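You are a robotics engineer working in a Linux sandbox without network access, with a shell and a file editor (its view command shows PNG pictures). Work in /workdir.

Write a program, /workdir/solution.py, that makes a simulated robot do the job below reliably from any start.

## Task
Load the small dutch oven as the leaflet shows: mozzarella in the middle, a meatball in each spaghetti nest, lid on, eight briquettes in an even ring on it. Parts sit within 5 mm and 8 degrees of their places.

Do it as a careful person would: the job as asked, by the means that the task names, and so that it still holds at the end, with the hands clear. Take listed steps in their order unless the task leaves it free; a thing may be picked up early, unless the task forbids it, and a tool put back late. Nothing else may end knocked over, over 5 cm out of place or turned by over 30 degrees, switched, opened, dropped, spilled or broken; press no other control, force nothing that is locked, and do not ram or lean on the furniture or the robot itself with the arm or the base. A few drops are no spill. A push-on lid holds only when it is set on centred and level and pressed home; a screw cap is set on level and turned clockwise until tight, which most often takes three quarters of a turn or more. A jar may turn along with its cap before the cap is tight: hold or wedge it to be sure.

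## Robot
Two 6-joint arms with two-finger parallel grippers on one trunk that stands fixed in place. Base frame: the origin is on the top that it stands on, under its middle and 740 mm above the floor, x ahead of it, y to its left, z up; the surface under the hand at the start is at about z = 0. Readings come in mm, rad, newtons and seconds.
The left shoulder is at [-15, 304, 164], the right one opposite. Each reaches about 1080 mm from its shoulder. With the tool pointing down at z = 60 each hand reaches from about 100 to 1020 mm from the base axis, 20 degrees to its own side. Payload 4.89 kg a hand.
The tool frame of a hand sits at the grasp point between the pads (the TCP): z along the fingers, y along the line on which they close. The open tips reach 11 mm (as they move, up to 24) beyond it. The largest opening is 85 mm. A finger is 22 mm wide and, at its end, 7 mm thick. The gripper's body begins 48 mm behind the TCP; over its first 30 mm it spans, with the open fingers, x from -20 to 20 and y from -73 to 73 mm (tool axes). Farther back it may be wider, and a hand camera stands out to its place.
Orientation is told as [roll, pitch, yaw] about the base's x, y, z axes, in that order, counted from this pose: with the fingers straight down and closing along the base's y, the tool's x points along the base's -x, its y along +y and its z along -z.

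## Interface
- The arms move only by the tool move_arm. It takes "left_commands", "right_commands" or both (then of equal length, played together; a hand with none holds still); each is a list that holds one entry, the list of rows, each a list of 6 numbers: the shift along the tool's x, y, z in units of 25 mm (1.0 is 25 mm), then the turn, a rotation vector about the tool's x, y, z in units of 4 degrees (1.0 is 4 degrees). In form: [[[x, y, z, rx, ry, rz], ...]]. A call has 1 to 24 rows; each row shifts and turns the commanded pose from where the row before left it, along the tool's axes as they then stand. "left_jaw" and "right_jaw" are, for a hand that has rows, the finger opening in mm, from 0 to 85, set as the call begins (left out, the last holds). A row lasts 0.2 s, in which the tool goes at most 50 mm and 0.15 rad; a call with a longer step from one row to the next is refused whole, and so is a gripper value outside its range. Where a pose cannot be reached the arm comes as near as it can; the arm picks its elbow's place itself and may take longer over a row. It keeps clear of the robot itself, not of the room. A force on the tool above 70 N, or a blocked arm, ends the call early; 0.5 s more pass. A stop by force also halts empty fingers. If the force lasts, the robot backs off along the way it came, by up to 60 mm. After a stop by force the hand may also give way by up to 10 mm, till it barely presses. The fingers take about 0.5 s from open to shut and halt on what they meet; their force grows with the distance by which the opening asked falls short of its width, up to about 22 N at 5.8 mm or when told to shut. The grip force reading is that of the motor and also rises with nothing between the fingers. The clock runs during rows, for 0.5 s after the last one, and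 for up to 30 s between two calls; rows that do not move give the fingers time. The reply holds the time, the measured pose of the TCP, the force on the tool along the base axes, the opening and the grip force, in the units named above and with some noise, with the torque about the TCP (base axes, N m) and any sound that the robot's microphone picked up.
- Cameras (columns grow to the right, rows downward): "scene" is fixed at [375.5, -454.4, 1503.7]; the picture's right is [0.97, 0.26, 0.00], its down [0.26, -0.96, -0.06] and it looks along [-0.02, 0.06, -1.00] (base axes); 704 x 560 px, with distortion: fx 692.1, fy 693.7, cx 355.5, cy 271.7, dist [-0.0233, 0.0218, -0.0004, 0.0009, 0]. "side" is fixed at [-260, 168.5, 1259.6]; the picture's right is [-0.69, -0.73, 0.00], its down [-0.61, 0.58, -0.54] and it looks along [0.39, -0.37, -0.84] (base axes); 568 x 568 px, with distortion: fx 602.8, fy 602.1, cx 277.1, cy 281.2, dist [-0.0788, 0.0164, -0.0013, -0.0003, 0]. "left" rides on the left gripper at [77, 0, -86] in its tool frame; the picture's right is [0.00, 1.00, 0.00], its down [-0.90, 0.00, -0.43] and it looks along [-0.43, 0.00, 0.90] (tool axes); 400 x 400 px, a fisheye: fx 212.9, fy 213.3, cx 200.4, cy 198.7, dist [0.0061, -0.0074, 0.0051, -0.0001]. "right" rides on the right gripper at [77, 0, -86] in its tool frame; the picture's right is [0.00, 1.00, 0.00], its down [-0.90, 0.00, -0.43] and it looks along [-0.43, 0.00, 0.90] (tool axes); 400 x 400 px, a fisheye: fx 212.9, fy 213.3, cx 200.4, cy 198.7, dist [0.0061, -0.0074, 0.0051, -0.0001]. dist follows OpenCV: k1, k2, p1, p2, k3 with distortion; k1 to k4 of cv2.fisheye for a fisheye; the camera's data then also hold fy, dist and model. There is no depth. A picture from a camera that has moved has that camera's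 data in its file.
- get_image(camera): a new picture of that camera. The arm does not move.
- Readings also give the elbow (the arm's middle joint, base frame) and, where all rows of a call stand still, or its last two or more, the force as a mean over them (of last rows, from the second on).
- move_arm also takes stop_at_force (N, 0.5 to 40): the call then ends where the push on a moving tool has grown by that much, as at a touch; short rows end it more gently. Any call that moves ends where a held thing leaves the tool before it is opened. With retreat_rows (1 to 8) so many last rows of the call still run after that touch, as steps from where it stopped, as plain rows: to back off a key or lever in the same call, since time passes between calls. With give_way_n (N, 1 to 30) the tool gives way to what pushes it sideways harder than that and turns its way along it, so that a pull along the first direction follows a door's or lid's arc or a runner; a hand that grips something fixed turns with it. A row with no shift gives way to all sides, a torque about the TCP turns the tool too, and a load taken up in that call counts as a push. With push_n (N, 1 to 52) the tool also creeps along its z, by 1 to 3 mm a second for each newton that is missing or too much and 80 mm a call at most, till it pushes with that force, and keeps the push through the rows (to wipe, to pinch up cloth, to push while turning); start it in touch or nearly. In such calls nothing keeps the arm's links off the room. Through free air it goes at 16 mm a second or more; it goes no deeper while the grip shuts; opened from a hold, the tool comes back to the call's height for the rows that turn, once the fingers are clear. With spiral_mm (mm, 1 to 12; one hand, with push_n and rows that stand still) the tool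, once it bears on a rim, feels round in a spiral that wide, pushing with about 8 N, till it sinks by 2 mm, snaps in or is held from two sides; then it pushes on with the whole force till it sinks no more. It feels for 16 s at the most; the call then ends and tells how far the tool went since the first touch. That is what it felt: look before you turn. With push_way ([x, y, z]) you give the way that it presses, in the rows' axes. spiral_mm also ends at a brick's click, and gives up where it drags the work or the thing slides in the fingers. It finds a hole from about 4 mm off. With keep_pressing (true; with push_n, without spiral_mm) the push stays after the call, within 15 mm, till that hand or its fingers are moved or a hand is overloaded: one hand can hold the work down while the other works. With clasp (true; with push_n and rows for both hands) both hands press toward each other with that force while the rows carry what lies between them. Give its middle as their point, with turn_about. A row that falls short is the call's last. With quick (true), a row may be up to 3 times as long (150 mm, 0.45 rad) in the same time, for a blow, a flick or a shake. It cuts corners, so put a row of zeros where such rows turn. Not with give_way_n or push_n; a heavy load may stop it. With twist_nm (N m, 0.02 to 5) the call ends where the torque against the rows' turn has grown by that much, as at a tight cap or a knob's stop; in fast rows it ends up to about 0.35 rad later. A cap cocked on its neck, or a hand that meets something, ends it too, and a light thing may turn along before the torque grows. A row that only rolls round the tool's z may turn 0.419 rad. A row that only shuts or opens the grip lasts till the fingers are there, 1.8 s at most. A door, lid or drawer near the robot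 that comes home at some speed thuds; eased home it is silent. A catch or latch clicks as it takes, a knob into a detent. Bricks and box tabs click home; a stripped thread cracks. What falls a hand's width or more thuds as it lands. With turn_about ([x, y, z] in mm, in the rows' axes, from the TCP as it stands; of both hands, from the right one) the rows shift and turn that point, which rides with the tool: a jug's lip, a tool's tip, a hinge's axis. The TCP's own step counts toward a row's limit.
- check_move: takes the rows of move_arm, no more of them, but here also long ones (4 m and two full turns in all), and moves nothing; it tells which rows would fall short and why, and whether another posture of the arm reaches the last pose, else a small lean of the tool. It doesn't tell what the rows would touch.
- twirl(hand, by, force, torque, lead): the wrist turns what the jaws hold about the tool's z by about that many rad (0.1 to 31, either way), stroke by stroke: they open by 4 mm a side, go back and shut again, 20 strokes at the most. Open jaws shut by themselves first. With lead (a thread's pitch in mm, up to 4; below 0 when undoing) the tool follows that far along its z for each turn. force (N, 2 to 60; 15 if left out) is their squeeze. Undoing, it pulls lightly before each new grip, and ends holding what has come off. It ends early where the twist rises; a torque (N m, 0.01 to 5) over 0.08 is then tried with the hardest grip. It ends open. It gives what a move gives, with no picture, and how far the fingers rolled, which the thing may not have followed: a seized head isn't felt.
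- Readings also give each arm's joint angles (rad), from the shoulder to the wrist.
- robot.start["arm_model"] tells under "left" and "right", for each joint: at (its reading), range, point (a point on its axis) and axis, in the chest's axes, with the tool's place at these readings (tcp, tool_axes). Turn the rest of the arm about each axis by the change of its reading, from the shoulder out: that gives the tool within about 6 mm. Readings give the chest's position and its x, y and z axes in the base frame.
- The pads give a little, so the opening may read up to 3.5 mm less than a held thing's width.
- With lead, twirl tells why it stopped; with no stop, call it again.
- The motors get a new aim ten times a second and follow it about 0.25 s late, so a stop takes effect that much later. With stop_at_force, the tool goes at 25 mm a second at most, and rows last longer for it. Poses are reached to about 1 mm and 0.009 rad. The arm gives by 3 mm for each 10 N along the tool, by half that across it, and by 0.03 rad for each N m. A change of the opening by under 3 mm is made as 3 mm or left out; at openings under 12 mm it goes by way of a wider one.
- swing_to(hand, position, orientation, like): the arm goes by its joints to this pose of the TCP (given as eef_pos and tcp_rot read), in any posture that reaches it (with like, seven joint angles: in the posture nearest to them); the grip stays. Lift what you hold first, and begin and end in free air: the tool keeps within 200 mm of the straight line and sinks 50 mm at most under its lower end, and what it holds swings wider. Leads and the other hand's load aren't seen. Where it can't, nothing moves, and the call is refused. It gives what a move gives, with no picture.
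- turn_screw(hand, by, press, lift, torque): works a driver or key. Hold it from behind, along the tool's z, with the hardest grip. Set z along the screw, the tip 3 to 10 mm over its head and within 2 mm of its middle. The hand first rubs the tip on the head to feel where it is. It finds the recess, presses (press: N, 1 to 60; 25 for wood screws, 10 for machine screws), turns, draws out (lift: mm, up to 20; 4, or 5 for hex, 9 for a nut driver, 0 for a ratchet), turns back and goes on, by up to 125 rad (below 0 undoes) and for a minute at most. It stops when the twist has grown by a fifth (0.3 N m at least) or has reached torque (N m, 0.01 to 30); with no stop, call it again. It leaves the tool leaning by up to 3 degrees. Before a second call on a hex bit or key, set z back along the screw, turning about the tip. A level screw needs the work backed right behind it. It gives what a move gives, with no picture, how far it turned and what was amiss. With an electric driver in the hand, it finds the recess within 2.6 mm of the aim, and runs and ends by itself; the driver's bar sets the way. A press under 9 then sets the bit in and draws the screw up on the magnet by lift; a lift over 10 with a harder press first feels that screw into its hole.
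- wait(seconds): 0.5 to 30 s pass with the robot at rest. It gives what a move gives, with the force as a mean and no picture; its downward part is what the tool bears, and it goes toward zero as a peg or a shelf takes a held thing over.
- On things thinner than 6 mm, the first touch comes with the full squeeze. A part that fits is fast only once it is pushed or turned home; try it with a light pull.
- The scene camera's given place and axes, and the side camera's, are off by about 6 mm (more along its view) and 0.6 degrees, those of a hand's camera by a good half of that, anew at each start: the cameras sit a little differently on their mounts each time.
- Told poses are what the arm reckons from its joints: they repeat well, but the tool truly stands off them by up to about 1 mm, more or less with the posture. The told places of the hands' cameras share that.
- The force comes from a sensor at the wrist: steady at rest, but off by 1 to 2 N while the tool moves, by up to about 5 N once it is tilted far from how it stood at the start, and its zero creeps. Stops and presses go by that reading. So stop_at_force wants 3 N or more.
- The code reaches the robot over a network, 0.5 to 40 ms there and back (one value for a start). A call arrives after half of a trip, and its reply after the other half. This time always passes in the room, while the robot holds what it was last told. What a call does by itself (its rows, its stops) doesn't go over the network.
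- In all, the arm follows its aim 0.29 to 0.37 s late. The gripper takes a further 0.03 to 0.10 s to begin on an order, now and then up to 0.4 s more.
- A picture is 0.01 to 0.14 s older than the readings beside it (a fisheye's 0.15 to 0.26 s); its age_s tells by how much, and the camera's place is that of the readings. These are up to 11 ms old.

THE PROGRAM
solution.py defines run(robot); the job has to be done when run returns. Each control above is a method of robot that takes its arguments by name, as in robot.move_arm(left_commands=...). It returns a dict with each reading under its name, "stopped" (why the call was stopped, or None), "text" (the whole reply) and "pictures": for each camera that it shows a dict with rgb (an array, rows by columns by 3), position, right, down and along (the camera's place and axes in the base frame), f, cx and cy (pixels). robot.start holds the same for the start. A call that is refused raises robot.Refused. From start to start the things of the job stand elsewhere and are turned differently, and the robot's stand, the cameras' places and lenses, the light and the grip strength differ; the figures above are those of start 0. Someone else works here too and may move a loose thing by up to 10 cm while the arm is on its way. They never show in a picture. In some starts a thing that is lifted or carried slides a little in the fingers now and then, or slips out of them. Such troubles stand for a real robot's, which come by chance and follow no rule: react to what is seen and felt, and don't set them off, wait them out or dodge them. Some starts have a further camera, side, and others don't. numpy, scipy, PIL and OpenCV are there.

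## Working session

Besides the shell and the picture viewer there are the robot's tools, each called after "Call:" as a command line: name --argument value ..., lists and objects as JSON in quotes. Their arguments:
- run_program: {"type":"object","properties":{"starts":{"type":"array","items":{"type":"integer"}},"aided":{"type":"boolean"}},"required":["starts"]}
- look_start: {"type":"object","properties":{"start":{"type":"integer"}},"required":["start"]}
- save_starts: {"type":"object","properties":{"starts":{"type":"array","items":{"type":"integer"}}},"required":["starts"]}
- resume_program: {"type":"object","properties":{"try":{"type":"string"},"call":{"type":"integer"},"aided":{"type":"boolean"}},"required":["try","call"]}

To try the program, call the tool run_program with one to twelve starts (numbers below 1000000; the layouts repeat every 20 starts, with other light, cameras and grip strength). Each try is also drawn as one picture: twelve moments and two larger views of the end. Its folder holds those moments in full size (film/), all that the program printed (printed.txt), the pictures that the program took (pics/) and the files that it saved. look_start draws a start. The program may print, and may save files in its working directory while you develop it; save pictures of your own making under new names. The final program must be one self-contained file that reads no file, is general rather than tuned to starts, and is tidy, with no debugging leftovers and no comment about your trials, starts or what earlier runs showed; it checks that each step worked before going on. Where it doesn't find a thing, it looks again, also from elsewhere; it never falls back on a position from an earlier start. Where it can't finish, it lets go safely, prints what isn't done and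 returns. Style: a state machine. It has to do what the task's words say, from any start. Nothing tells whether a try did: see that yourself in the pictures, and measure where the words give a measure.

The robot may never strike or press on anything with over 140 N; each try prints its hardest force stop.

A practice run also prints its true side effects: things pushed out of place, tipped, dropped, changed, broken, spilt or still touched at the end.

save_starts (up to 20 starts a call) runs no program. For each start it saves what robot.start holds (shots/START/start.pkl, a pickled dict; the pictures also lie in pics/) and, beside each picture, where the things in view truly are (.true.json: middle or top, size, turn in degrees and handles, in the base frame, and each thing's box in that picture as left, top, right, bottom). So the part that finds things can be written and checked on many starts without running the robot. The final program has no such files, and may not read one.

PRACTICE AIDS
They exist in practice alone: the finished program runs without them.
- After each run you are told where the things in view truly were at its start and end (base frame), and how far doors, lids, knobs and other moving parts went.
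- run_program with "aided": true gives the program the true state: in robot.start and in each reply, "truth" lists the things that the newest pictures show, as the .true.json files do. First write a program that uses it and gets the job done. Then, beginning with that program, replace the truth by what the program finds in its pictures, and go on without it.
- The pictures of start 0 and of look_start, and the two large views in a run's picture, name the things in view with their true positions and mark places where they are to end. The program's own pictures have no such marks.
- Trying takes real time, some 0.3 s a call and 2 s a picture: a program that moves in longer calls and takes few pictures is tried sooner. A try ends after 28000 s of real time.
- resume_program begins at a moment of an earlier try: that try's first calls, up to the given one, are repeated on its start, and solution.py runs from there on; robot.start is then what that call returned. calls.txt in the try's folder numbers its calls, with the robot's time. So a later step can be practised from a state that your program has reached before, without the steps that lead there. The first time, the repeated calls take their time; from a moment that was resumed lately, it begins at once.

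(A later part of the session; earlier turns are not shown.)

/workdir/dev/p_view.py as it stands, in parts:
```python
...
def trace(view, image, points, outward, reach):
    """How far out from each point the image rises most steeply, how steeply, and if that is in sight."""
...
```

Call:
run_program --starts '[13,0,1,9,5,17]' --aided true

```text
start 13: the program ran to its end; ended at 1048 s after 633 calls; force stops 0; side effects: none; picture: runs/012_start13/film.png
truly, at the start (base frame, mm): small oven lid middle [347.0, -392.0, 26.0], turned 15.0 degrees; mozzarella piece middle [175.0, 284.0, 15.0], turned 80.0 degrees; spaghetti nest middle [243.0, 263.0, 17.0], turned -100.0 degrees; frozen meatball middle [164.0, 225.0, 18.0], turned -100.0 degrees; spaghetti nest middle [228.0, 183.0, 17.0], turned -30.0 degrees; frozen meatball middle [154.0, 166.0, 18.0], turned 0.0 degrees; spaghetti nest middle [213.0, 102.0, 17.0], turned 40.0 degrees; frozen meatball middle [143.0, 107.0, 18.0], turned 100.0 degrees; quick-light briquette middle [463.0, 310.0, 17.0], turned -97.0 degrees; quick-light briquette middle [454.0, 242.0, 17.0], turned -93.0 degrees; quick-light briquette middle [444.0, 175.0, 17.0], turned -100.0 degrees; quick-light briquette middle [434.0, 108.0, 17.0], turned -103.0 degrees; quick-light briquette middle [531.0, 300.0, 17.0], turned -105.0 degrees; quick-light briquette middle [521.0, 233.0, 17.0], turned -104.0 degrees; quick-light briquette middle [511.0, 166.0, 17.0], turned -99.0 degrees; quick-light briquette middle [502.0, 98.0, 17.0], turned -105.0 degrees
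truly, at the end (base frame, mm): small oven lid middle [324.0, -100.0, 124.0], turned -90.0 degrees; mozzarella piece middle [325.0, -101.0, 44.0], turned 69.0 degrees; spaghetti nest middle [298.0, -56.0, 46.0], turned -143.0 degrees; frozen meatball middle [297.0, -139.0, 73.0], turned 105.0 degrees; spaghetti nest middle [300.0, -148.0, 46.0], turned -16.0 degrees; frozen meatball middle [295.0, -55.0, 58.0], turned -19.0 degrees; spaghetti nest middle [377.0, -100.0, 46.0], turned 100.0 degrees; frozen meatball middle [378.0, -99.0, 58.0], turned 56.0 degrees; quick-light briquette middle [394.0, -101.0, 123.0], turned -90.0 degrees; quick-light briquette middle [374.0, -149.0, 123.0], turned 45.0 degrees; quick-light briquette middle [323.0, -169.0, 123.0], turned 1.0 degrees; quick-light briquette middle [273.0, -148.0, 123.0], turned -135.0 degrees; quick-light briquette middle [375.0, -50.0, 123.0], turned -45.0 degrees; quick-light briquette middle [324.0, -30.0, 123.0], turned 179.0 degrees; quick-light briquette middle [273.0, -50.0, 123.0], turned -137.0 degrees; quick-light briquette middle [252.0, -99.0, 123.0], turned 180.0 degrees
place: stopped in row 6 (left hand): the held thing left the tool; the commanded pose is now the measured one
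measure: stopped in row 9 (left hand): the held thing left the tool; the commanded pose is now the measured one
pick: stopped in row 4 (left hand): the held thing left the tool; the commanded pose is now the measured one
place: stopped in row 4 (left hand): the held thing left the tool; the commanded pose is now the measured one
pick: stopped in row 5 (right hand): the held thing left the tool; the commanded pose is now the measured one
pick: the lid isn't where it was
The oven is loaded.
time 1048 calls 633 pics 117 cpu 69 snags 6 retries {0: 3, 2: 5, 6: 2, 7: 4}

start 0: the program ran to its end; ended at 552 s after 342 calls; force stops 0; side effects: none; picture: runs/012_start0/film.png
truly, at the start (base frame, mm): small oven lid middle [244.0, -683.0, 26.0], turned 104.0 degrees; mozzarella piece middle [240.0, -7.0, 15.0], turned 65.0 degrees; spaghetti nest middle [300.0, -44.0, 17.0], turned -115.0 degrees; frozen meatball middle [214.0, -61.0, 18.0], turned -115.0 degrees; spaghetti nest middle [265.0, -118.0, 17.0], turned -45.0 degrees; frozen meatball middle [188.0, -116.0, 18.0], turned -15.0 degrees; spaghetti nest middle [230.0, -193.0, 17.0], turned 25.0 degrees; frozen meatball middle [163.0, -170.0, 18.0], turned 85.0 degrees; quick-light briquette middle [436.0, -4.0, 17.0], turned -83.0 degrees; quick-light briquette middle [443.0, -72.0, 17.0], turned -79.0 degrees; quick-light briquette middle [450.0, -140.0, 17.0], turned -86.0 degrees; quick-light briquette middle [457.0, -207.0, 17.0], turned -89.0 degrees; quick-light briquette middle [504.0, 3.0, 17.0], turned -91.0 degrees; quick-light briquette middle [511.0, -65.0, 17.0], turned -90.0 degrees; quick-light briquette middle [517.0, -133.0, 17.0], turned -85.0 degrees; quick-light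 briquette middle [524.0, -200.0, 17.0], turned -91.0 degrees
truly, at the end (base frame, mm): small oven lid middle [323.0, -399.0, 124.0], turned 90.0 degrees; mozzarella piece middle [327.0, -401.0, 44.0], turned 34.0 degrees; spaghetti nest middle [298.0, -445.0, 46.0], turned 141.0 degrees; frozen meatball middle [299.0, -444.0, 58.0], turned -156.0 degrees; spaghetti nest middle [299.0, -356.0, 46.0], turned 28.0 degrees; frozen meatball middle [300.0, -355.0, 58.0], turned -16.0 degrees; spaghetti nest middle [379.0, -400.0, 46.0], turned 11.0 degrees; frozen meatball middle [378.0, -400.0, 58.0], turned 25.0 degrees; quick-light briquette middle [436.0, -4.0, 17.0], turned -83.0 degrees; quick-light briquette middle [443.0, -72.0, 17.0], turned -79.0 degrees; quick-light briquette middle [450.0, -140.0, 17.0], turned -86.0 degrees; quick-light briquette middle [457.0, -207.0, 17.0], turned -89.0 degrees; quick-light briquette middle [504.0, 3.0, 17.0], turned -91.0 degrees; quick-light briquette middle [511.0, -65.0, 17.0], turned -90.0 degrees; quick-light briquette middle [517.0, -133.0, 17.0], turned -85.0 degrees; quick-light briquette middle [524.0, -200.0, 17.0], turned -91.0 degrees
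pick: the nest isn't where it was
pick: the lid isn't where it was
pick: the lid isn't where it was
pick: the lid isn't where it was
pick: the lid isn't where it was
pick: there is no free way for the right arm
pick: the lid isn't where it was
pick: there is no free way for the right arm
Not done: 1 x lid, 8 x briquette
time 552 calls 342 pics 64 cpu 30 snags 8 retries {2: 3, 7: 8}

start 1: the program ran to its end; ended at 337 s after 193 calls; force stops 0; side effects: mozzarella broken; picture: runs/012_start1/film.png
truly, at the start (base frame, mm): small oven lid middle [321.0, -518.0, 26.0], turned 98.0 degrees; mozzarella piece middle [195.0, 145.0, 15.0], turned 92.0 degrees; spaghetti nest middle [265.0, 139.0, 17.0], turned -88.0 degrees; frozen meatball middle [197.0, 85.0, 18.0], turned -88.0 degrees; spaghetti nest middle [269.0, 58.0, 17.0], turned -18.0 degrees; frozen meatball middle [200.0, 25.0, 18.0], turned 12.0 degrees; spaghetti nest middle [272.0, -24.0, 17.0], turned 52.0 degrees; frozen meatball middle [203.0, -35.0, 18.0], turned 112.0 degrees; quick-light briquette middle [479.0, 157.0, 17.0], turned -99.0 degrees; quick-light briquette middle [467.0, 90.0, 17.0], turned -95.0 degrees; quick-light briquette middle [456.0, 23.0, 17.0], turned -102.0 degrees; quick-light briquette middle [444.0, -44.0, 17.0], turned -104.0 degrees; quick-light briquette middle [546.0, 145.0, 17.0], turned -106.0 degrees; quick-light briquette middle [534.0, 78.0, 17.0], turned -106.0 degrees; quick-light briquette middle [523.0, 11.0, 17.0], turned -101.0 degrees; quick-light briquette middle [511.0, -56.0, 17.0], turned -106.0 degrees
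truly, at the end (base frame, mm): small oven lid middle [321.0, -518.0, 26.0], turned 98.0 degrees; mozzarella piece middle [197.0, 145.0, 15.0], turned 92.0 degrees; spaghetti nest middle [265.0, 139.0, 17.0], turned -88.0 degrees; frozen meatball middle [197.0, 85.0, 18.0], turned -88.0 degrees; spaghetti nest middle [269.0, 58.0, 17.0], turned -18.0 degrees; frozen meatball middle [200.0, 25.0, 18.0], turned 12.0 degrees; spaghetti nest middle [272.0, -24.0, 17.0], turned 52.0 degrees; frozen meatball middle [203.0, -35.0, 18.0], turned 112.0 degrees; quick-light briquette middle [479.0, 157.0, 17.0], turned -99.0 degrees; quick-light briquette middle [467.0, 90.0, 17.0], turned -95.0 degrees; quick-light briquette middle [456.0, 23.0, 17.0], turned -102.0 degrees; quick-light briquette middle [444.0, -44.0, 17.0], turned -104.0 degrees; quick-light briquette middle [546.0, 145.0, 17.0], turned -106.0 degrees; quick-light briquette middle [534.0, 78.0, 17.0], turned -106.0 degrees; quick-light briquette middle [523.0, 11.0, 17.0], turned -101.0 degrees; quick-light briquette middle [511.0, -56.0, 17.0], turned -106.0 degrees
pick: the fingers missed the mozzarella
pick: the fingers missed the mozzarella
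pick: the fingers missed the mozzarella
pick: the fingers missed the mozzarella
pick: the mozzarella isn't where it was
approach: there is no free way for the left arm
inspect: there is no free way for the left arm
inspect: there is no free way for the left arm
inspect: there is no free way for the left arm
inspect: there is no free way for the left arm
inspect: there is no free way for the left arm
inspect: there is no free way for the left arm
inspect: there is no free way for the left arm
inspect: there is no free way for the left arm
inspect: there is no free way for the left arm
inspect: there is no free way for the left arm
inspect: there is no free way for the left arm
inspect: there is no free way for the left arm
inspect: there is no free way for the left arm
inspect: there is no free way for the left arm
inspect: there is no free way for the left arm
inspect: there is no free way for the left arm
inspect: there is no free way for the left arm
inspect: there is no free way for the left arm
inspect: there is no free way for the left arm
inspect: there is no free way for the left arm
inspect: there is no free way for the left arm
inspect: there is no free way for the left arm
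inspect: there is no free way for the left arm
inspect: there is no free way for the left arm
inspect: there is no free way for the left arm
Not done: 1 x mozzarella, 3 x nest, 3 x meatball, 1 x lid, 8 x briquette
time 337 calls 193 pics 36 cpu 53 snags 31 retries {0: 5}

start 9: the program ran to its end; ended at 634 s after 359 calls; force stops 0; side effects: none; picture: runs/012_start9/film.png
truly, at the start (base frame, mm): small oven lid middle [286.0, -589.0, 26.0], turned 145.0 degrees; mozzarella piece middle [113.0, 114.0, 15.0], turned 107.0 degrees; spaghetti nest middle [182.0, 126.0, 17.0], turned -73.0 degrees; frozen meatball middle [130.0, 56.0, 18.0], turned -73.0 degrees; spaghetti nest middle [206.0, 48.0, 17.0], turned -3.0 degrees; frozen meatball middle [148.0, -1.0, 18.0], turned 27.0 degrees; spaghetti nest middle [230.0, -31.0, 17.0], turned 67.0 degrees; frozen meatball middle [165.0, -59.0, 18.0], turned 127.0 degrees; quick-light briquette middle [357.0, 138.0, 17.0], turned -90.0 degrees; quick-light briquette middle [357.0, 70.0, 17.0], turned -85.0 degrees; quick-light briquette middle [356.0, 2.0, 17.0], turned -93.0 degrees; quick-light briquette middle [355.0, -66.0, 17.0], turned -95.0 degrees; quick-light briquette middle [425.0, 137.0, 17.0], turned -97.0 degrees; quick-light briquette middle [425.0, 69.0, 17.0], turned -97.0 degrees; quick-light briquette middle [424.0, 1.0, 17.0], turned -92.0 degrees; quick-light briquette middle [423.0, -67.0, 17.0], turned -97.0 degrees
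truly, at the end (base frame, mm): small oven lid middle [275.0, -256.0, 128.0], turned 90.0 degrees; mozzarella piece middle [276.0, -249.0, 44.0], turned 92.0 degrees; spaghetti nest middle [250.0, -296.0, 46.0], turned 77.0 degrees; frozen meatball middle [249.0, -297.0, 58.0], turned -73.0 degrees; spaghetti nest middle [249.0, -205.0, 46.0], turned 27.0 degrees; frozen meatball middle [252.0, -206.0, 58.0], turned -7.0 degrees; spaghetti nest middle [328.0, -250.0, 46.0], turned 9.0 degrees; frozen meatball middle [329.0, -249.0, 58.0], turned 130.0 degrees; quick-light briquette middle [357.0, 138.0, 17.0], turned -90.0 degrees; quick-light briquette middle [357.0, 70.0, 17.0], turned -85.0 degrees; quick-light briquette middle [356.0, 2.0, 17.0], turned -93.0 degrees; quick-light briquette middle [355.0, -66.0, 17.0], turned -95.0 degrees; quick-light briquette middle [425.0, 137.0, 17.0], turned -97.0 degrees; quick-light briquette middle [425.0, 69.0, 17.0], turned -97.0 degrees; quick-light briquette middle [424.0, 1.0, 17.0], turned -92.0 degrees; quick-light briquette middle [423.0, -67.0, 17.0], turned -97.0 degrees
pick: the mozzarella isn't where it was
pick: there is no free way for the left arm
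pick: there is no free way for the right arm
pick: there is no free way for the left arm
pick: there is no free way for the left arm
pick: there is no free way for the right arm
pick: there is no free way for the right arm
pick: there is no free way for the left arm
Not done: 1 x lid, 8 x briquette
time 634 calls 359 pics 62 cpu 41 snags 8 retries {0: 2, 7: 8}

start 5: the program ran to its end; ended at 577 s after 336 calls; force stops 0; side effects: none; picture: runs/012_start5/film.png
truly, at the start (base frame, mm): small oven lid middle [268.0, -320.0, 26.0], turned -87.0 degrees; mozzarella piece middle [220.0, 406.0, 15.0], turned 77.0 degrees; spaghetti nest middle [286.0, 382.0, 17.0], turned -103.0 degrees; frozen meatball middle [206.0, 347.0, 18.0], turned -103.0 degrees; spaghetti nest middle [267.0, 302.0, 17.0], turned -33.0 degrees; frozen meatball middle [192.0, 289.0, 18.0], turned -3.0 degrees; spaghetti nest middle [249.0, 222.0, 17.0], turned 37.0 degrees; frozen meatball middle [179.0, 230.0, 18.0], turned 97.0 degrees; quick-light briquette middle [441.0, 418.0, 17.0], turned -93.0 degrees; quick-light briquette middle [437.0, 351.0, 17.0], turned -88.0 degrees; quick-light briquette middle [432.0, 283.0, 17.0], turned -95.0 degrees; quick-light briquette middle [428.0, 215.0, 17.0], turned -98.0 degrees; quick-light briquette middle [509.0, 414.0, 17.0], turned -100.0 degrees; quick-light briquette middle [505.0, 346.0, 17.0], turned -100.0 degrees; quick-light briquette middle [500.0, 278.0, 17.0], turned -95.0 degrees; quick-light briquette middle [496.0, 211.0, 17.0], turned -100.0 degrees
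truly, at the end (base frame, mm): small oven lid middle [326.0, -1.0, 124.0], turned -91.0 degrees; mozzarella piece middle [326.0, -2.0, 44.0], turned 32.0 degrees; spaghetti nest middle [299.0, -48.0, 46.0], turned -44.0 degrees; frozen meatball middle [298.0, -46.0, 58.0], turned -89.0 degrees; spaghetti nest middle [298.0, 44.0, 46.0], turned -55.0 degrees; frozen meatball middle [298.0, 44.0, 58.0], turned -8.0 degrees; spaghetti nest middle [378.0, -1.0, 46.0], turned 81.0 degrees; frozen meatball middle [376.0, -2.0, 58.0], turned 72.0 degrees; quick-light briquette middle [441.0, 418.0, 17.0], turned -93.0 degrees; quick-light briquette middle [437.0, 351.0, 17.0], turned -88.0 degrees; quick-light briquette middle [432.0, 283.0, 17.0], turned -95.0 degrees; quick-light briquette middle [428.0, 215.0, 17.0], turned -98.0 degrees; quick-light briquette middle [509.0, 414.0, 17.0], turned -100.0 degrees; quick-light briquette middle [505.0, 346.0, 17.0], turned -100.0 degrees; quick-light briquette middle [500.0, 278.0, 17.0], turned -95.0 degrees; quick-light briquette middle [496.0, 211.0, 17.0], turned -100.0 degrees
pick: the lid isn't where it was
pick: the lid isn't where it was
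pick: the lid isn't where it was
pick: the lid isn't where it was
pick: the lid isn't where it was
pick: the lid isn't where it was
pick: the lid isn't where it was
Not done: 1 x lid, 8 x briquette
time 577 calls 336 pics 66 cpu 38 snags 7 retries {7: 8}

start 17: the program ran to its end; ended at 1088 s after 636 calls; force stops 0; side effects: none; picture: runs/012_start17/film.png
truly, at the start (base frame, mm): small oven lid middle [183.0, -797.0, 26.0], turned 161.0 degrees; mozzarella piece middle [153.0, -133.0, 15.0], turned 93.0 degrees; spaghetti nest middle [224.0, -138.0, 17.0], turned -87.0 degrees; frozen meatball middle [156.0, -193.0, 18.0], turned -87.0 degrees; spaghetti nest middle [228.0, -220.0, 17.0], turned -17.0 degrees; frozen meatball middle [159.0, -253.0, 18.0], turned 13.0 degrees; spaghetti nest middle [232.0, -301.0, 17.0], turned 53.0 degrees; frozen meatball middle [162.0, -313.0, 18.0], turned 113.0 degrees; quick-light briquette middle [430.0, -106.0, 17.0], turned -79.0 degrees; quick-light briquette middle [443.0, -173.0, 17.0], turned -74.0 degrees; quick-light briquette middle [455.0, -240.0, 17.0], turned -81.0 degrees; quick-light briquette middle [468.0, -306.0, 17.0], turned -84.0 degrees; quick-light briquette middle [497.0, -93.0, 17.0], turned -86.0 degrees; quick-light briquette middle [510.0, -160.0, 17.0], turned -85.0 degrees; quick-light briquette middle [522.0, -227.0, 17.0], turned -80.0 degrees; quick-light briquette middle [535.0, -294.0, 17.0], turned -86.0 degrees
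truly, at the end (base frame, mm): small oven lid middle [325.0, -502.0, 124.0], turned -90.0 degrees; mozzarella piece middle [324.0, -500.0, 44.0], turned 32.0 degrees; spaghetti nest middle [379.0, -499.0, 46.0], turned 154.0 degrees; frozen meatball middle [378.0, -498.0, 58.0], turned -159.0 degrees; spaghetti nest middle [301.0, -546.0, 46.0], turned -49.0 degrees; frozen meatball middle [300.0, -452.0, 58.0], turned -78.0 degrees; spaghetti nest middle [300.0, -454.0, 46.0], turned -53.0 degrees; frozen meatball middle [303.0, -545.0, 58.0], turned 26.0 degrees; quick-light briquette middle [430.0, -106.0, 17.0], turned -79.0 degrees; quick-light briquette middle [255.0, -503.0, 123.0], turned 90.0 degrees; quick-light briquette middle [455.0, -240.0, 17.0], turned -81.0 degrees; quick-light briquette middle [276.0, -553.0, 123.0], turned -135.0 degrees; quick-light briquette middle [497.0, -93.0, 17.0], turned -86.0 degrees; quick-light briquette middle [510.0, -160.0, 17.0], turned -85.0 degrees; quick-light briquette middle [522.0, -227.0, 17.0], turned -80.0 degrees; quick-light briquette middle [326.0, -572.0, 123.0], turned -180.0 degrees
pick: stopped in row 5 (right hand): the held thing left the tool; the commanded pose is now the measured one
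pick: stopped in row 4 (right hand): the held thing left the tool; the commanded pose is now the measured one
pick: the lid isn't where it was
place: stopped in row 4 (right hand): the held thing left the tool; the commanded pose is now the measured one
pick: there is no free way for the right arm
pick: there is no free way for the right arm
pick: there is no free way for the right arm
pick: there is no free way for the right arm
pick: there is no free way for the right arm
pick: the briquette isn't where it was
pick: the briquette isn't where it was
pick: there is no free way for the left arm
pick: the briquette isn't where it was
pick: there is no free way for the left arm
pick: the briquette isn't where it was
pick: there is no free way for the left arm
pick: the briquette isn't where it was
Not done: 5 x briquette
time 1088 calls 636 pics 118 cpu 85 snags 17 retries {1: 3, 7: 5, 8: 3, 9: 4, 11: 8}
```

```bash
cd /workdir/runs && cat > /workdir/dev/tr.sh <<'EOF'
#!/bin/bash
# tr.sh run regex before after
grep -n -B${3:-6} -A${4:-6} -E "$2" /workdir/runs/$1/trace.txt | cut -c1-${5:-175}
EOF
chmod +x /workdir/dev/tr.sh; grep -h "measured oven" 012*/trace.txt | cut -c1-120; echo; grep -n "jaw 20\|jaw 34.5" 012*/trace.txt | cut -c1-140; echo; grep -h "jaw 49.5" 012*/trace.txt | awk '{print $(NF-2), $NF}' | tr '\n' ';'; echo; grep -n "in hand\|left the tool" 012_start13/trace.txt 012_start17/trace.txt | grep -v SNAG | cut -c1-150
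```

```text
   measured oven [ 325.1 -399.3    0. ] -0.0 mount [-1.05, 3.89, 1.67, -0.3, 1.0, 0.11]
   measured oven [ 325.6 -249.3    0. ] -0.0 mount [-2.49, -3.02, -5.68, -1.04, 0.67, -0.23]
   measured oven [ 325.9 -250.9    0. ] 0.1 mount [-1.85, 4.82, -3.84, 0.3, 0.27, 0.03]
   measured oven [324.4 -99.8   0. ] 0.2 mount [-3.31, -4.48, 0.75, -0.85, 0.51, -0.05]
   measured oven [ 324.8 -100.3    0. ] 0.3 mount [2.36, 0.66, 4.09, 0.05, 0.56, 0.14]
   measured oven [ 324.7 -100.5    0. ] 0.3 mount [2.36, 0.66, 4.09, 0.05, 0.56, 0.14]
   measured oven [323.1 -99.7   0. ] -0.3 mount [-3.31, -4.48, 0.75, -0.85, 0.51, -0.05]
   measured oven [ 326.1 -498.9    0. ] 0.1 mount [-2.2, 2.34, 1.25, -0.04, 0.51, -0.54]
   measured oven [ 325.6 -501.6    0. ] 0.5 mount [-2.2, 2.34, 1.25, -0.04, 0.51, -0.54]
   measured oven [ 323.6 -499.5    0. ] -0.1 mount [0.43, 5.35, 1.09, 0.08, 0.44, -0.42]
   measured oven [ 323.6 -499.9    0. ] 0.1 mount [0.43, 5.35, 1.09, 0.08, 0.44, -0.42]
   measured oven [ 326.  -501.7    0. ] 0.3 mount [-2.2, 2.34, 1.25, -0.04, 0.51, -0.54]
   measured oven [324.7  -0.7   0. ] 0.2 mount [0.32, 0.94, 4.06, 0.19, 0.15, -0.06]
   measured oven [325.7  -0.4   0. ] 0.4 mount [3.22, -2.79, 2.23, -0.49, -0.11, -0.01]
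   measured oven [325.2  -0.4   0. ] -0.8 mount [3.22, -2.79, 2.23, -0.49, -0.11, -0.01]
   measured oven [ 275.7 -250.1    0. ] 0.2 mount [-1.91, -2.73, 0.36, -0.45, 0.74, -0.21]
   measured oven [ 275.8 -250.3    0. ] 0.4 mount [0.43, 1.15, 3.76, 0.44, 0.24, -0.42]

012_start0/trace.txt:23:      28 jaw 34.5 [239.7  -7.6  36.6] F [0.2 0.  0.4] w 35.2 g 2.9  
012_start1/trace.txt:27:      31 jaw 20.0 [196.3 142.6  34.4] F [-0.5  0.3  2.1] w 30.3 g 28.0  
012_start1/trace.txt:58:      67 jaw 20.0 [196.2 140.2  36.7] F [-0.5  1.   0.9] w 30.9 g 28.0  
012_start1/trace.txt:74:      85 jaw 20.0 [198.8 144.5  34.3] F [-0.7  0.1  2.1] w 30.3 g 27.7  
012_start1/trace.txt:90:      107 jaw 20.0 [196.8 144.7  29.3] F [-0.2  0.   3.6] w 29.1 g 24.6  
012_start13/trace.txt:37:      48 jaw 34.5 [179.6 278.1  33.4] F [ 0.3 -0.7  0.9] w 35.3 g 2.1  
012_start13/trace.txt:150:      168 jaw 34.5 [336.9 -82.3  63.4] F [-0.6 -0.1  1.2] w 35.3 g 1.5  
012_start17/trace.txt:27:      32 jaw 34.5 [ 157.8 -131.4   33.8] F [-0.4 -0.5  1.1] w 35.2 g 1.5  
012_start5/trace.txt:37:      47 jaw 34.5 [227.6 404.6  32.5] F [2.4 1.  1.5] w 35.2 g 1.7  
012_start9/trace.txt:57:      69 jaw 34.5 [114.6 112.3  34.8] F [ 0.1 -0.4  0.2] w 35.3 g 1.9  

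51.2 4.8;50.9 3.0;51.5 5.9;52.0 5.2;51.1 5.2;50.4 3.0;50.8 3.2;50.8 3.9;tool; comman;51.4 3.6;50.8 2.8;51.1 5.1;50.8 2.3;tool; comma;50.5 2.9;51.5 6.1;52.0 7.2;51.6 4.8;52.0 5.2;52.4 4.6;51.2 7.5;50.4 3.5;51.5 7.6;
012_start13/trace.txt:41:   in hand [ 1.5 -0.2 -1.8] tilt 0 
012_start13/trace.txt:61:   in hand [ 0.5 -0.3 -0.9] tilt 0 
012_start13/trace.txt:81:      95 rows 17 [246.3 158.6 134.5] F [-0.4 -0.3  0.6] w 49.3 g 0.1 stopped in row 6 (left hand): the held thing left the to
012_start13/trace.txt:104:   in hand [ 0.3 -0.7 -2.4] tilt 1 
012_start13/trace.txt:107:   in hand [-0.2  0.1 -2.4] tilt 6 
012_start13/trace.txt:108:      124 rows 22 [ 324.8 -104.2  233. ] F [ 0.2 -0.7  0.5] w 49.3 g 0.0 stopped in row 9 (left hand): the held thing left t
012_start13/trace.txt:133:   in hand [ 0.3 -0.4  1.5] tilt 180 
012_start13/trace.txt:154:   in hand [-0.1  0.4 -3. ] tilt 0 
012_start13/trace.txt:171:      190 jaw 49.5 [226.1 175.1  31.8] F [-0.3 -1.   0.8] w 50.0 g 1.1 stopped in row 4 (left hand): the held thing left the
012_start13/trace.txt:192:      210 rows 21 [244.6 260.6 123. ] F [ 0.2 -0.8  0.2] w 50.0 g 0.2 stopped in row 4 (left hand): the held thing left the 
012_start13/trace.txt:215:   in hand [ 0.4  0.2 -3.4] tilt 0 
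012_start13/trace.txt:237:   in hand [-2.1 -0.1 -1. ] tilt 180 
012_start13/trace.txt:260:   in hand [-1.  -0.  -2.2] tilt 1 
012_start13/trace.txt:284:   in hand [ 0.6  0.5 -2.6] tilt 1 
012_start13/trace.txt:306:      326 rows 5 [163.1 216.8  68.1] F [-1.4  0.9 -0.5] w 24.8 g 0.1 stopped in row 5 (right hand): the held thing left the 
012_start13/trace.txt:334:   in hand [ 3.6  0.3 -5.2] tilt 113 
012_start13/trace.txt:444:   in hand [-1.5  0.1  0.1] tilt 1 yaw 1
012_start13/trace.txt:447:   in hand [-1.2  0.1  0.1] tilt 13 yaw 0
012_start13/trace.txt:449:   in hand [-1.6 -0.3 -0.1] tilt 13 yaw -0
012_start13/trace.txt:453:   in hand [-0.9 -0.1 -0.4] tilt 1 yaw 1
012_start13/trace.txt:474:   in hand [ 0.1  0.2 -2.9] tilt 1 yaw -1
012_start13/trace.txt:496:   in hand [-0.4  0.1 -2.5] tilt 1 yaw -0
012_start13/trace.txt:519:   in hand [ 0.5  0.6 -2.3] tilt 0 yaw -1
012_start13/trace.txt:543:   in hand [-1.1 -0.2 -1.7] tilt 1 yaw -0
012_start13/trace.txt:568:   in hand [-0.4  0.  -3. ] tilt 1 yaw -0
012_start13/trace.txt:594:   in hand [-0.4 -0.2  1.5] tilt 1 yaw -0
012_start13/trace.txt:621:   in hand [-0.4  0.3 -1.7] tilt 2 yaw 0
012_start17/trace.txt:31:   in hand [ 2.8  0.2 -2.8] tilt 1 
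012_start17/trace.txt:48:      55 rows 5 [ 229.3 -217.4   68.6] F [-0.1 -0.3 -0.1] w 50.0 g 0.1 stopped in row 5 (right hand): the held thing left the
012_start17/trace.txt:67:      76 jaw 49.5 [ 230.6 -216.5   34.6] F [0.  0.  2.6] w 50.5 g 1.9 stopped in row 4 (right hand): the held thing left the 
012_start17/trace.txt:88:   in hand [ 0.9 -0.3 -1.3] tilt 0 
012_start17/trace.txt:109:   in hand [ 2.5  0.1 -3. ] tilt 1 
012_start17/trace.txt:131:   in hand [ 1.2  0.4 -1.7] tilt 1 
012_start17/trace.txt:154:   in hand [ 1.4 -0.2 -0.7] tilt 2 
012_start17/trace.txt:178:   in hand [0.8 0.3 0.2] tilt 0 
012_start17/trace.txt:203:   in hand [ 2.4 -0.1  0.5] tilt 0 
012_start17/trace.txt:294:      297 rows 23 [ 210.7 -805.   159.3] F [-0.7  0.1 -0.1] w 0.0 g 24.7 stopped in row 4 (right hand): the held thing left 
012_start17/trace.txt:343:   in hand [ 2.7  0.1 -0.7] tilt 1 yaw 1
012_start17/trace.txt:346:   in hand [ 2.5 -0.4 -0.4] tilt 6 yaw 0
012_start17/trace.txt:348:   in hand [ 1.9  0.1 -0.2] tilt 6 yaw 1
012_start17/trace.txt:352:   in hand [ 2.1  0.5 -0.7] tilt 2 yaw 0
012_start17/trace.txt:373:   in hand [-0.5  0.3 -1. ] tilt 1 yaw -0
012_start17/trace.txt:395:   in hand [ 0.7  0.2 -0.7] tilt 1 yaw 0
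```

```bash
cd /workdir/runs && for s in 5 0 9; do echo "== $s"; awk '/^APPROACH.* lid/{f=1} f' 012_start$s/trace.txt | grep -v "nest off\|meat off\|mozz off" | head -42 | cut -c1-165; done
```

```text
== 5
APPROACH t=354 call=202 left lid
    pic 41 call 208 right [ 320.8 -334.   153.1] [-15.2  13.1]
   thing [ 267.  -320.4   -1.1] q1.00 err [-1.  -0.4 -1.1] y-1
PICK t=365 call=208 right lid
      209 jaw 34.0 [ 320.8 -334.   153.1] F [1.4 0.1 0.8] w 34.0 g 0.0  
    pic 42 call 212 right [ 266.6 -317.5   86.9] [92.2 21.1]
   lid fit (array([ 268. , -318. ,   -0.8]), 2.0, np.float64(92.5)) [([268.0, -320.0, 26.0], 0, -87.0)]
      213 rows 4 [ 267.6 -315.2   74. ] F [ 0.9 -0.1  0.4] w 34.0 g 0.1  
      214 rows 10 [ 268.3 -315.2   52.3] F [ 0.9 -0.4  0.2] w 34.0 g 0.1  
      215 jaw 0.0 [ 267.7 -315.    52. ] F [-2.   0.9  0.6] w 13.9 g 19.5  
   thing [ 268.  -318.    -0.8] q1.00 err [ 0.   2.  -0.8] y-1
PLACE t=380 call=216 right lid
    pic 43 call 219 right [327.8   2.7 200.1] [89.4 21.3]
   lid fit (array([328.3,  -0.7, 147.6]), 2.5, np.float64(94.0)) [([328.0, -3.0, 174.0], 1, -91.0)]
      221 rows 9 [326.4   3.1 163.4] F [  1.1   0.1 -12.1] w 13.9 g 19.7  
      222 rows 16 [326.2   3.1 151.2] F [ 0.4  0.8 -5.2] w 13.9 g 19.8  
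      223 jaw 30.0 [326.2   3.2 151.2] F [ 1.  -0.2  0.5] w 30.4 g 0.0  
INSPECT t=398 call=225 right lid
    pic 44 call 228 right [341.1  53.9 224.1] [75.3 13.1]
   oven [326.4  -0.3   0. ] -0.8 done 7 cpu 0.4
      lid off goal [-1.5 -7.7 -0.6] -0 q1.00 err [-1.1 -7.  -0.6] y0 tilt 4.4
APPROACH t=400 call=228 right lid
    pic 45 call 231 right [352.5 -57.  252.4] [-60.2  13.2]
   thing [324.9  -8.   98.4] q1.00 err [-1.1 -7.  -0.6] y0
PICK t=406 call=231 right lid
      232 jaw 34.0 [352.5 -57.  252.3] F [0.5 1.  0.6] w 34.0 g 0.0  
    pic 46 call 235 right [325.3 -10.9 186.2] [-91.  21.]
   lid fit (array([325.8,  -2.8,  98.2]), 1.0, np.float64(89.5)) [([326.0, -1.0, 124.0], 0, -91.0)]
   SNAG the lid isn't where it was
   thing [324.9  -8.   98.4] q1.00 err [-1.1 -7.  -0.6] y0
RECOVER t=411 call=235 right lid
      237 jaw 42.0 [325.3 -11.  186.2] F [0.4 0.9 1. ] w 42.0 g 0.0  
INSPECT t=417 call=239 right lid
    pic 47 call 243 right [271.2   0.4 224.2] [179.6  13. ]
   oven [326.4  -0.3   0. ] -0.8 done 7 cpu 0.4
      lid off goal [ 0.6  4.5 -0.7] 0 q1.00 err [ 1.1  5.2 -0.7] y1 tilt 4.9
APPROACH t=427 call=243 right lid
    pic 48 call 247 right [380.9  18.9 252.7] [15.4 13.2]
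   thing [327.1   4.2  98.3] q1.00 err [ 1.1  5.2 -0.7] y1
PICK t=434 call=247 right lid
      248 jaw 34.0 [380.9  18.9 252.6] F [0.9 0.8 0.5] w 34.0 g 0.1  
    pic 49 call 251 right [327.4   1.2 186. ] [-90.6  21.2]
== 0
APPROACH t=353 call=211 right lid
    pic 40 call 214 right [ 302.1 -621.4  137.7] [44.9 25.3]
   thing [ 243.3 -683.2   -0.9] q1.00 err [-0.7 -0.2 -0.9] y1
DRAG t=356 call=214 right lid
      215 jaw 0.0 [ 302.2 -621.4  137.7] F [0.  0.1 0.1] w 0.0 g 17.9  
      218 rows 9 [ 326.3 -655.8   39.7] F [-0.2  0.   0.3] w 0.0 g 17.3  
APPROACH t=372 call=222 right lid
    pic 41 call 225 right [ 385.  -616.4  153.3] [45.3 13.5]
   thing [ 336.6 -655.6   -0.6] q1.00 err [-0.4  0.4 -0.6] y-1
PICK t=374 call=225 right lid
      226 jaw 68.0 [ 385.  -616.4  153.3] F [ 0.3  0.2 -0.4] w 68.5 g 0.1  
    pic 42 call 229 right [ 338.1 -655.3   84.7] [13.4 28.3]
   lid fit (array([ 342.1, -649.9,   -0.6]), 6.4, np.float64(104.0)) [([337.0, -656.0, 26.0], 0, 104.0)]
   SNAG the lid isn't where it was
   thing [ 336.6 -655.6   -0.6] q1.00 err [-0.4  0.4 -0.6] y-1
RECOVER t=378 call=229 right lid
      231 jaw 76.5 [ 338.2 -655.3   84.6] F [ 0.3 -0.1  0.2] w 76.5 g 0.0  
INSPECT t=384 call=233 right lid
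    pic 43 call 236 right [ 299.  -352.1  146.2] [119.9  12.9]
   oven [ 325.6 -399.3    0. ] -0.0 done 7 cpu 0.4
APPROACH t=388 call=236 right lid
    pic 44 call 239 right [ 336.2 -574.6  139.6] [90.1 25. ]
   thing [ 336.3 -655.7   -0.9] q1.00 err [-0.7  0.3 -0.9] y0
PICK t=391 call=239 right lid
      240 jaw 68.0 [ 336.2 -574.5  139.6] F [-0.8  0.5  0.8] w 68.5 g 0.0  
    pic 45 call 243 right [ 338.8 -654.8   83.9] [14.4 28. ]
   lid fit (array([ 338.1, -656.9,   -0.7]), 1.6, np.float64(104.5)) [([337.0, -656.0, 26.0], 0, 104.0)]
      244 rows 4 [ 340.5 -655.9   70.7] F [-0.1 -0.5  0.2] w 68.5 g 0.0  
      245 rows 10 [ 339.6 -656.5   48.5] F [ 0.4 -0.3  0.2] w 68.5 g 0.1  
      246 jaw 0.0 [ 339.7 -655.7   48.4] F [0.6 0.2 0.1] w 52.0 g 22.1  
   thing [ 338.1 -656.9   -0.7] q1.00 err [ 1.1 -0.9 -0.7] y0
PLACE t=404 call=247 right lid
    pic 46 call 250 right [ 326.9 -399.6  199.2] [ 0.4 27.6]
   lid fit (array([ 330.9, -400.2,  149.5]), 5.4, np.float64(90.0)) [([325.0, -399.0, 176.0], 0, 90.0)]
      252 rows 9 [ 321.6 -399.3  160.8] F [  0.2  -0.6 -12.9] w 52.0 g 21.4  
      253 rows 17 [ 322.9 -399.3  148.3] F [  0.3   0.1 -12.9] w 52.0 g 21.6 stopped in row 17 (right hand): the force on the tool changed by as mu 
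      254 jaw 64.0 [ 322.9 -399.3  148.3] F [ 0.3  0.3 -0.4] w 63.7 g 0.0  
INSPECT t=421 call=256 right lid
    pic 47 call 259 right [ 381.5 -400.2  224.3] [ 0.1 13. ]
   oven [ 325.6 -399.3    0. ] -0.0 done 7 cpu 0.4
      lid off goal [-0.6  7.8  0. ] 0 q1.00 err [2.  7.5 0. ] y0 tilt 6.6
APPROACH t=422 call=259 right lid
== 9
APPROACH t=385 call=218 left lid
    pic 42 call 221 left [ 306.6 -508.3  136.1] [74.7 25. ]
   thing [ 287.2 -590.5   -0.6] q1.00 err [ 1.2 -1.5 -0.6] y1
DRAG t=389 call=221 left lid
PICK t=389 call=221 left lid
      222 jaw 34.0 [ 306.4 -508.2  136.1] F [-1.8 -0.5 -0.6] w 34.4 g 0.1  
   SNAG there is no free way for the left arm
   thing [ 287.2 -590.5   -0.6] q1.00 err [ 1.2 -1.5 -0.6] y1
RECOVER t=392 call=222 left lid
      224 jaw 42.4 [ 306.4 -508.2  136. ] F [-1.8 -0.5 -0.4] w 42.3 g 0.0  
INSPECT t=397 call=226 left lid
    pic 43 call 229 left [ 275.  -194.2  146.7] [90.4 13.2]
   oven [ 276.8 -250.     0. ] 0.4 done 7 cpu 0.5
APPROACH t=400 call=229 left lid
    pic 44 call 235 right [ 313.9 -491.1  120. ] [74.8 36.9]
   thing [ 286.6 -589.6   -1.1] q1.00 err [ 0.6 -0.6 -1.1] y0
DRAG t=413 call=235 right lid
      236 jaw 0.0 [ 314. -491.  120.] F [ 0.7  1.  -0.4] w 0.0 g 31.4  
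      239 rows 8 [ 332.  -509.7   40. ] F [1.  0.3 0.1] w 0.0 g 31.7  
APPROACH t=428 call=243 right lid
    pic 45 call 246 right [ 342.7 -450.2  138.3] [74.7 25. ]
   thing [ 317.  -535.1   -1.2] q1.00 err [-0.  -0.1 -1.2] y-0
DRAG t=430 call=246 right lid
      247 jaw 0.0 [ 342.7 -450.2  138.2] F [ 0.8  1.  -0.2] w 0.0 g 30.7  
      250 rows 9 [ 356.2 -452.8   39.2] F [0.5 0.7 0.3] w 0.0 g 30.3  
APPROACH t=444 call=254 right lid
    pic 46 call 257 right [ 335.1 -423.8  139.1] [90.3 24.9]
   thing [ 331.2 -510.4   -1.4] q1.00 err [ 0.2 -0.4 -1.4] y1
DRAG t=446 call=257 right lid
PICK t=446 call=257 right lid
      258 jaw 68.0 [ 335.1 -423.8  138.9] F [ 1.  -0.2  0.2] w 68.3 g 0.1  
    pic 47 call 261 right [ 332.8 -508.3   83.1] [55. 35.]
   lid fit (array([ 331.9, -511. ,   -1.2]), 0.4, np.float64(144.0)) [([331.0, -510.0, 26.0], 0, 144.0)]
      262 rows 4 [ 333.6 -508.3   69.8] F [0.7 0.5 0.1] w 68.3 g 0.1  
      263 rows 10 [ 333.8 -508.9   47.7] F [1.5 0.6 0.1] w 68.3 g 0.1  
      264 jaw 0.0 [ 333.4 -508.    47.7] F [ 3.8  2.  -0.5] w 52.1 g 39.0  
   thing [ 331.9 -511.    -1.2] q1.00 err [ 0.9 -1.  -1.2] y1
PLACE t=458 call=265 right lid
    pic 48 call 268 right [ 279.7 -250.6  198. ] [ 0.6 35.1]
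   lid fit (array([ 280.4, -243.8,  149.8]), 5.8, np.float64(89.5)) [([277.0, -251.0, 176.0], 1, 90.0)]
      270 rows 9 [ 276.  -257.   159.9] F [  1.2   0.1 -12.5] w 52.1 g 38.2  
      271 rows 17 [ 276.9 -255.8  152. ] F [ 1.6  0.2 -9.8] w 52.1 g 38.1 stopped in row 12 (right hand): the force on the tool changed by as mu 
```

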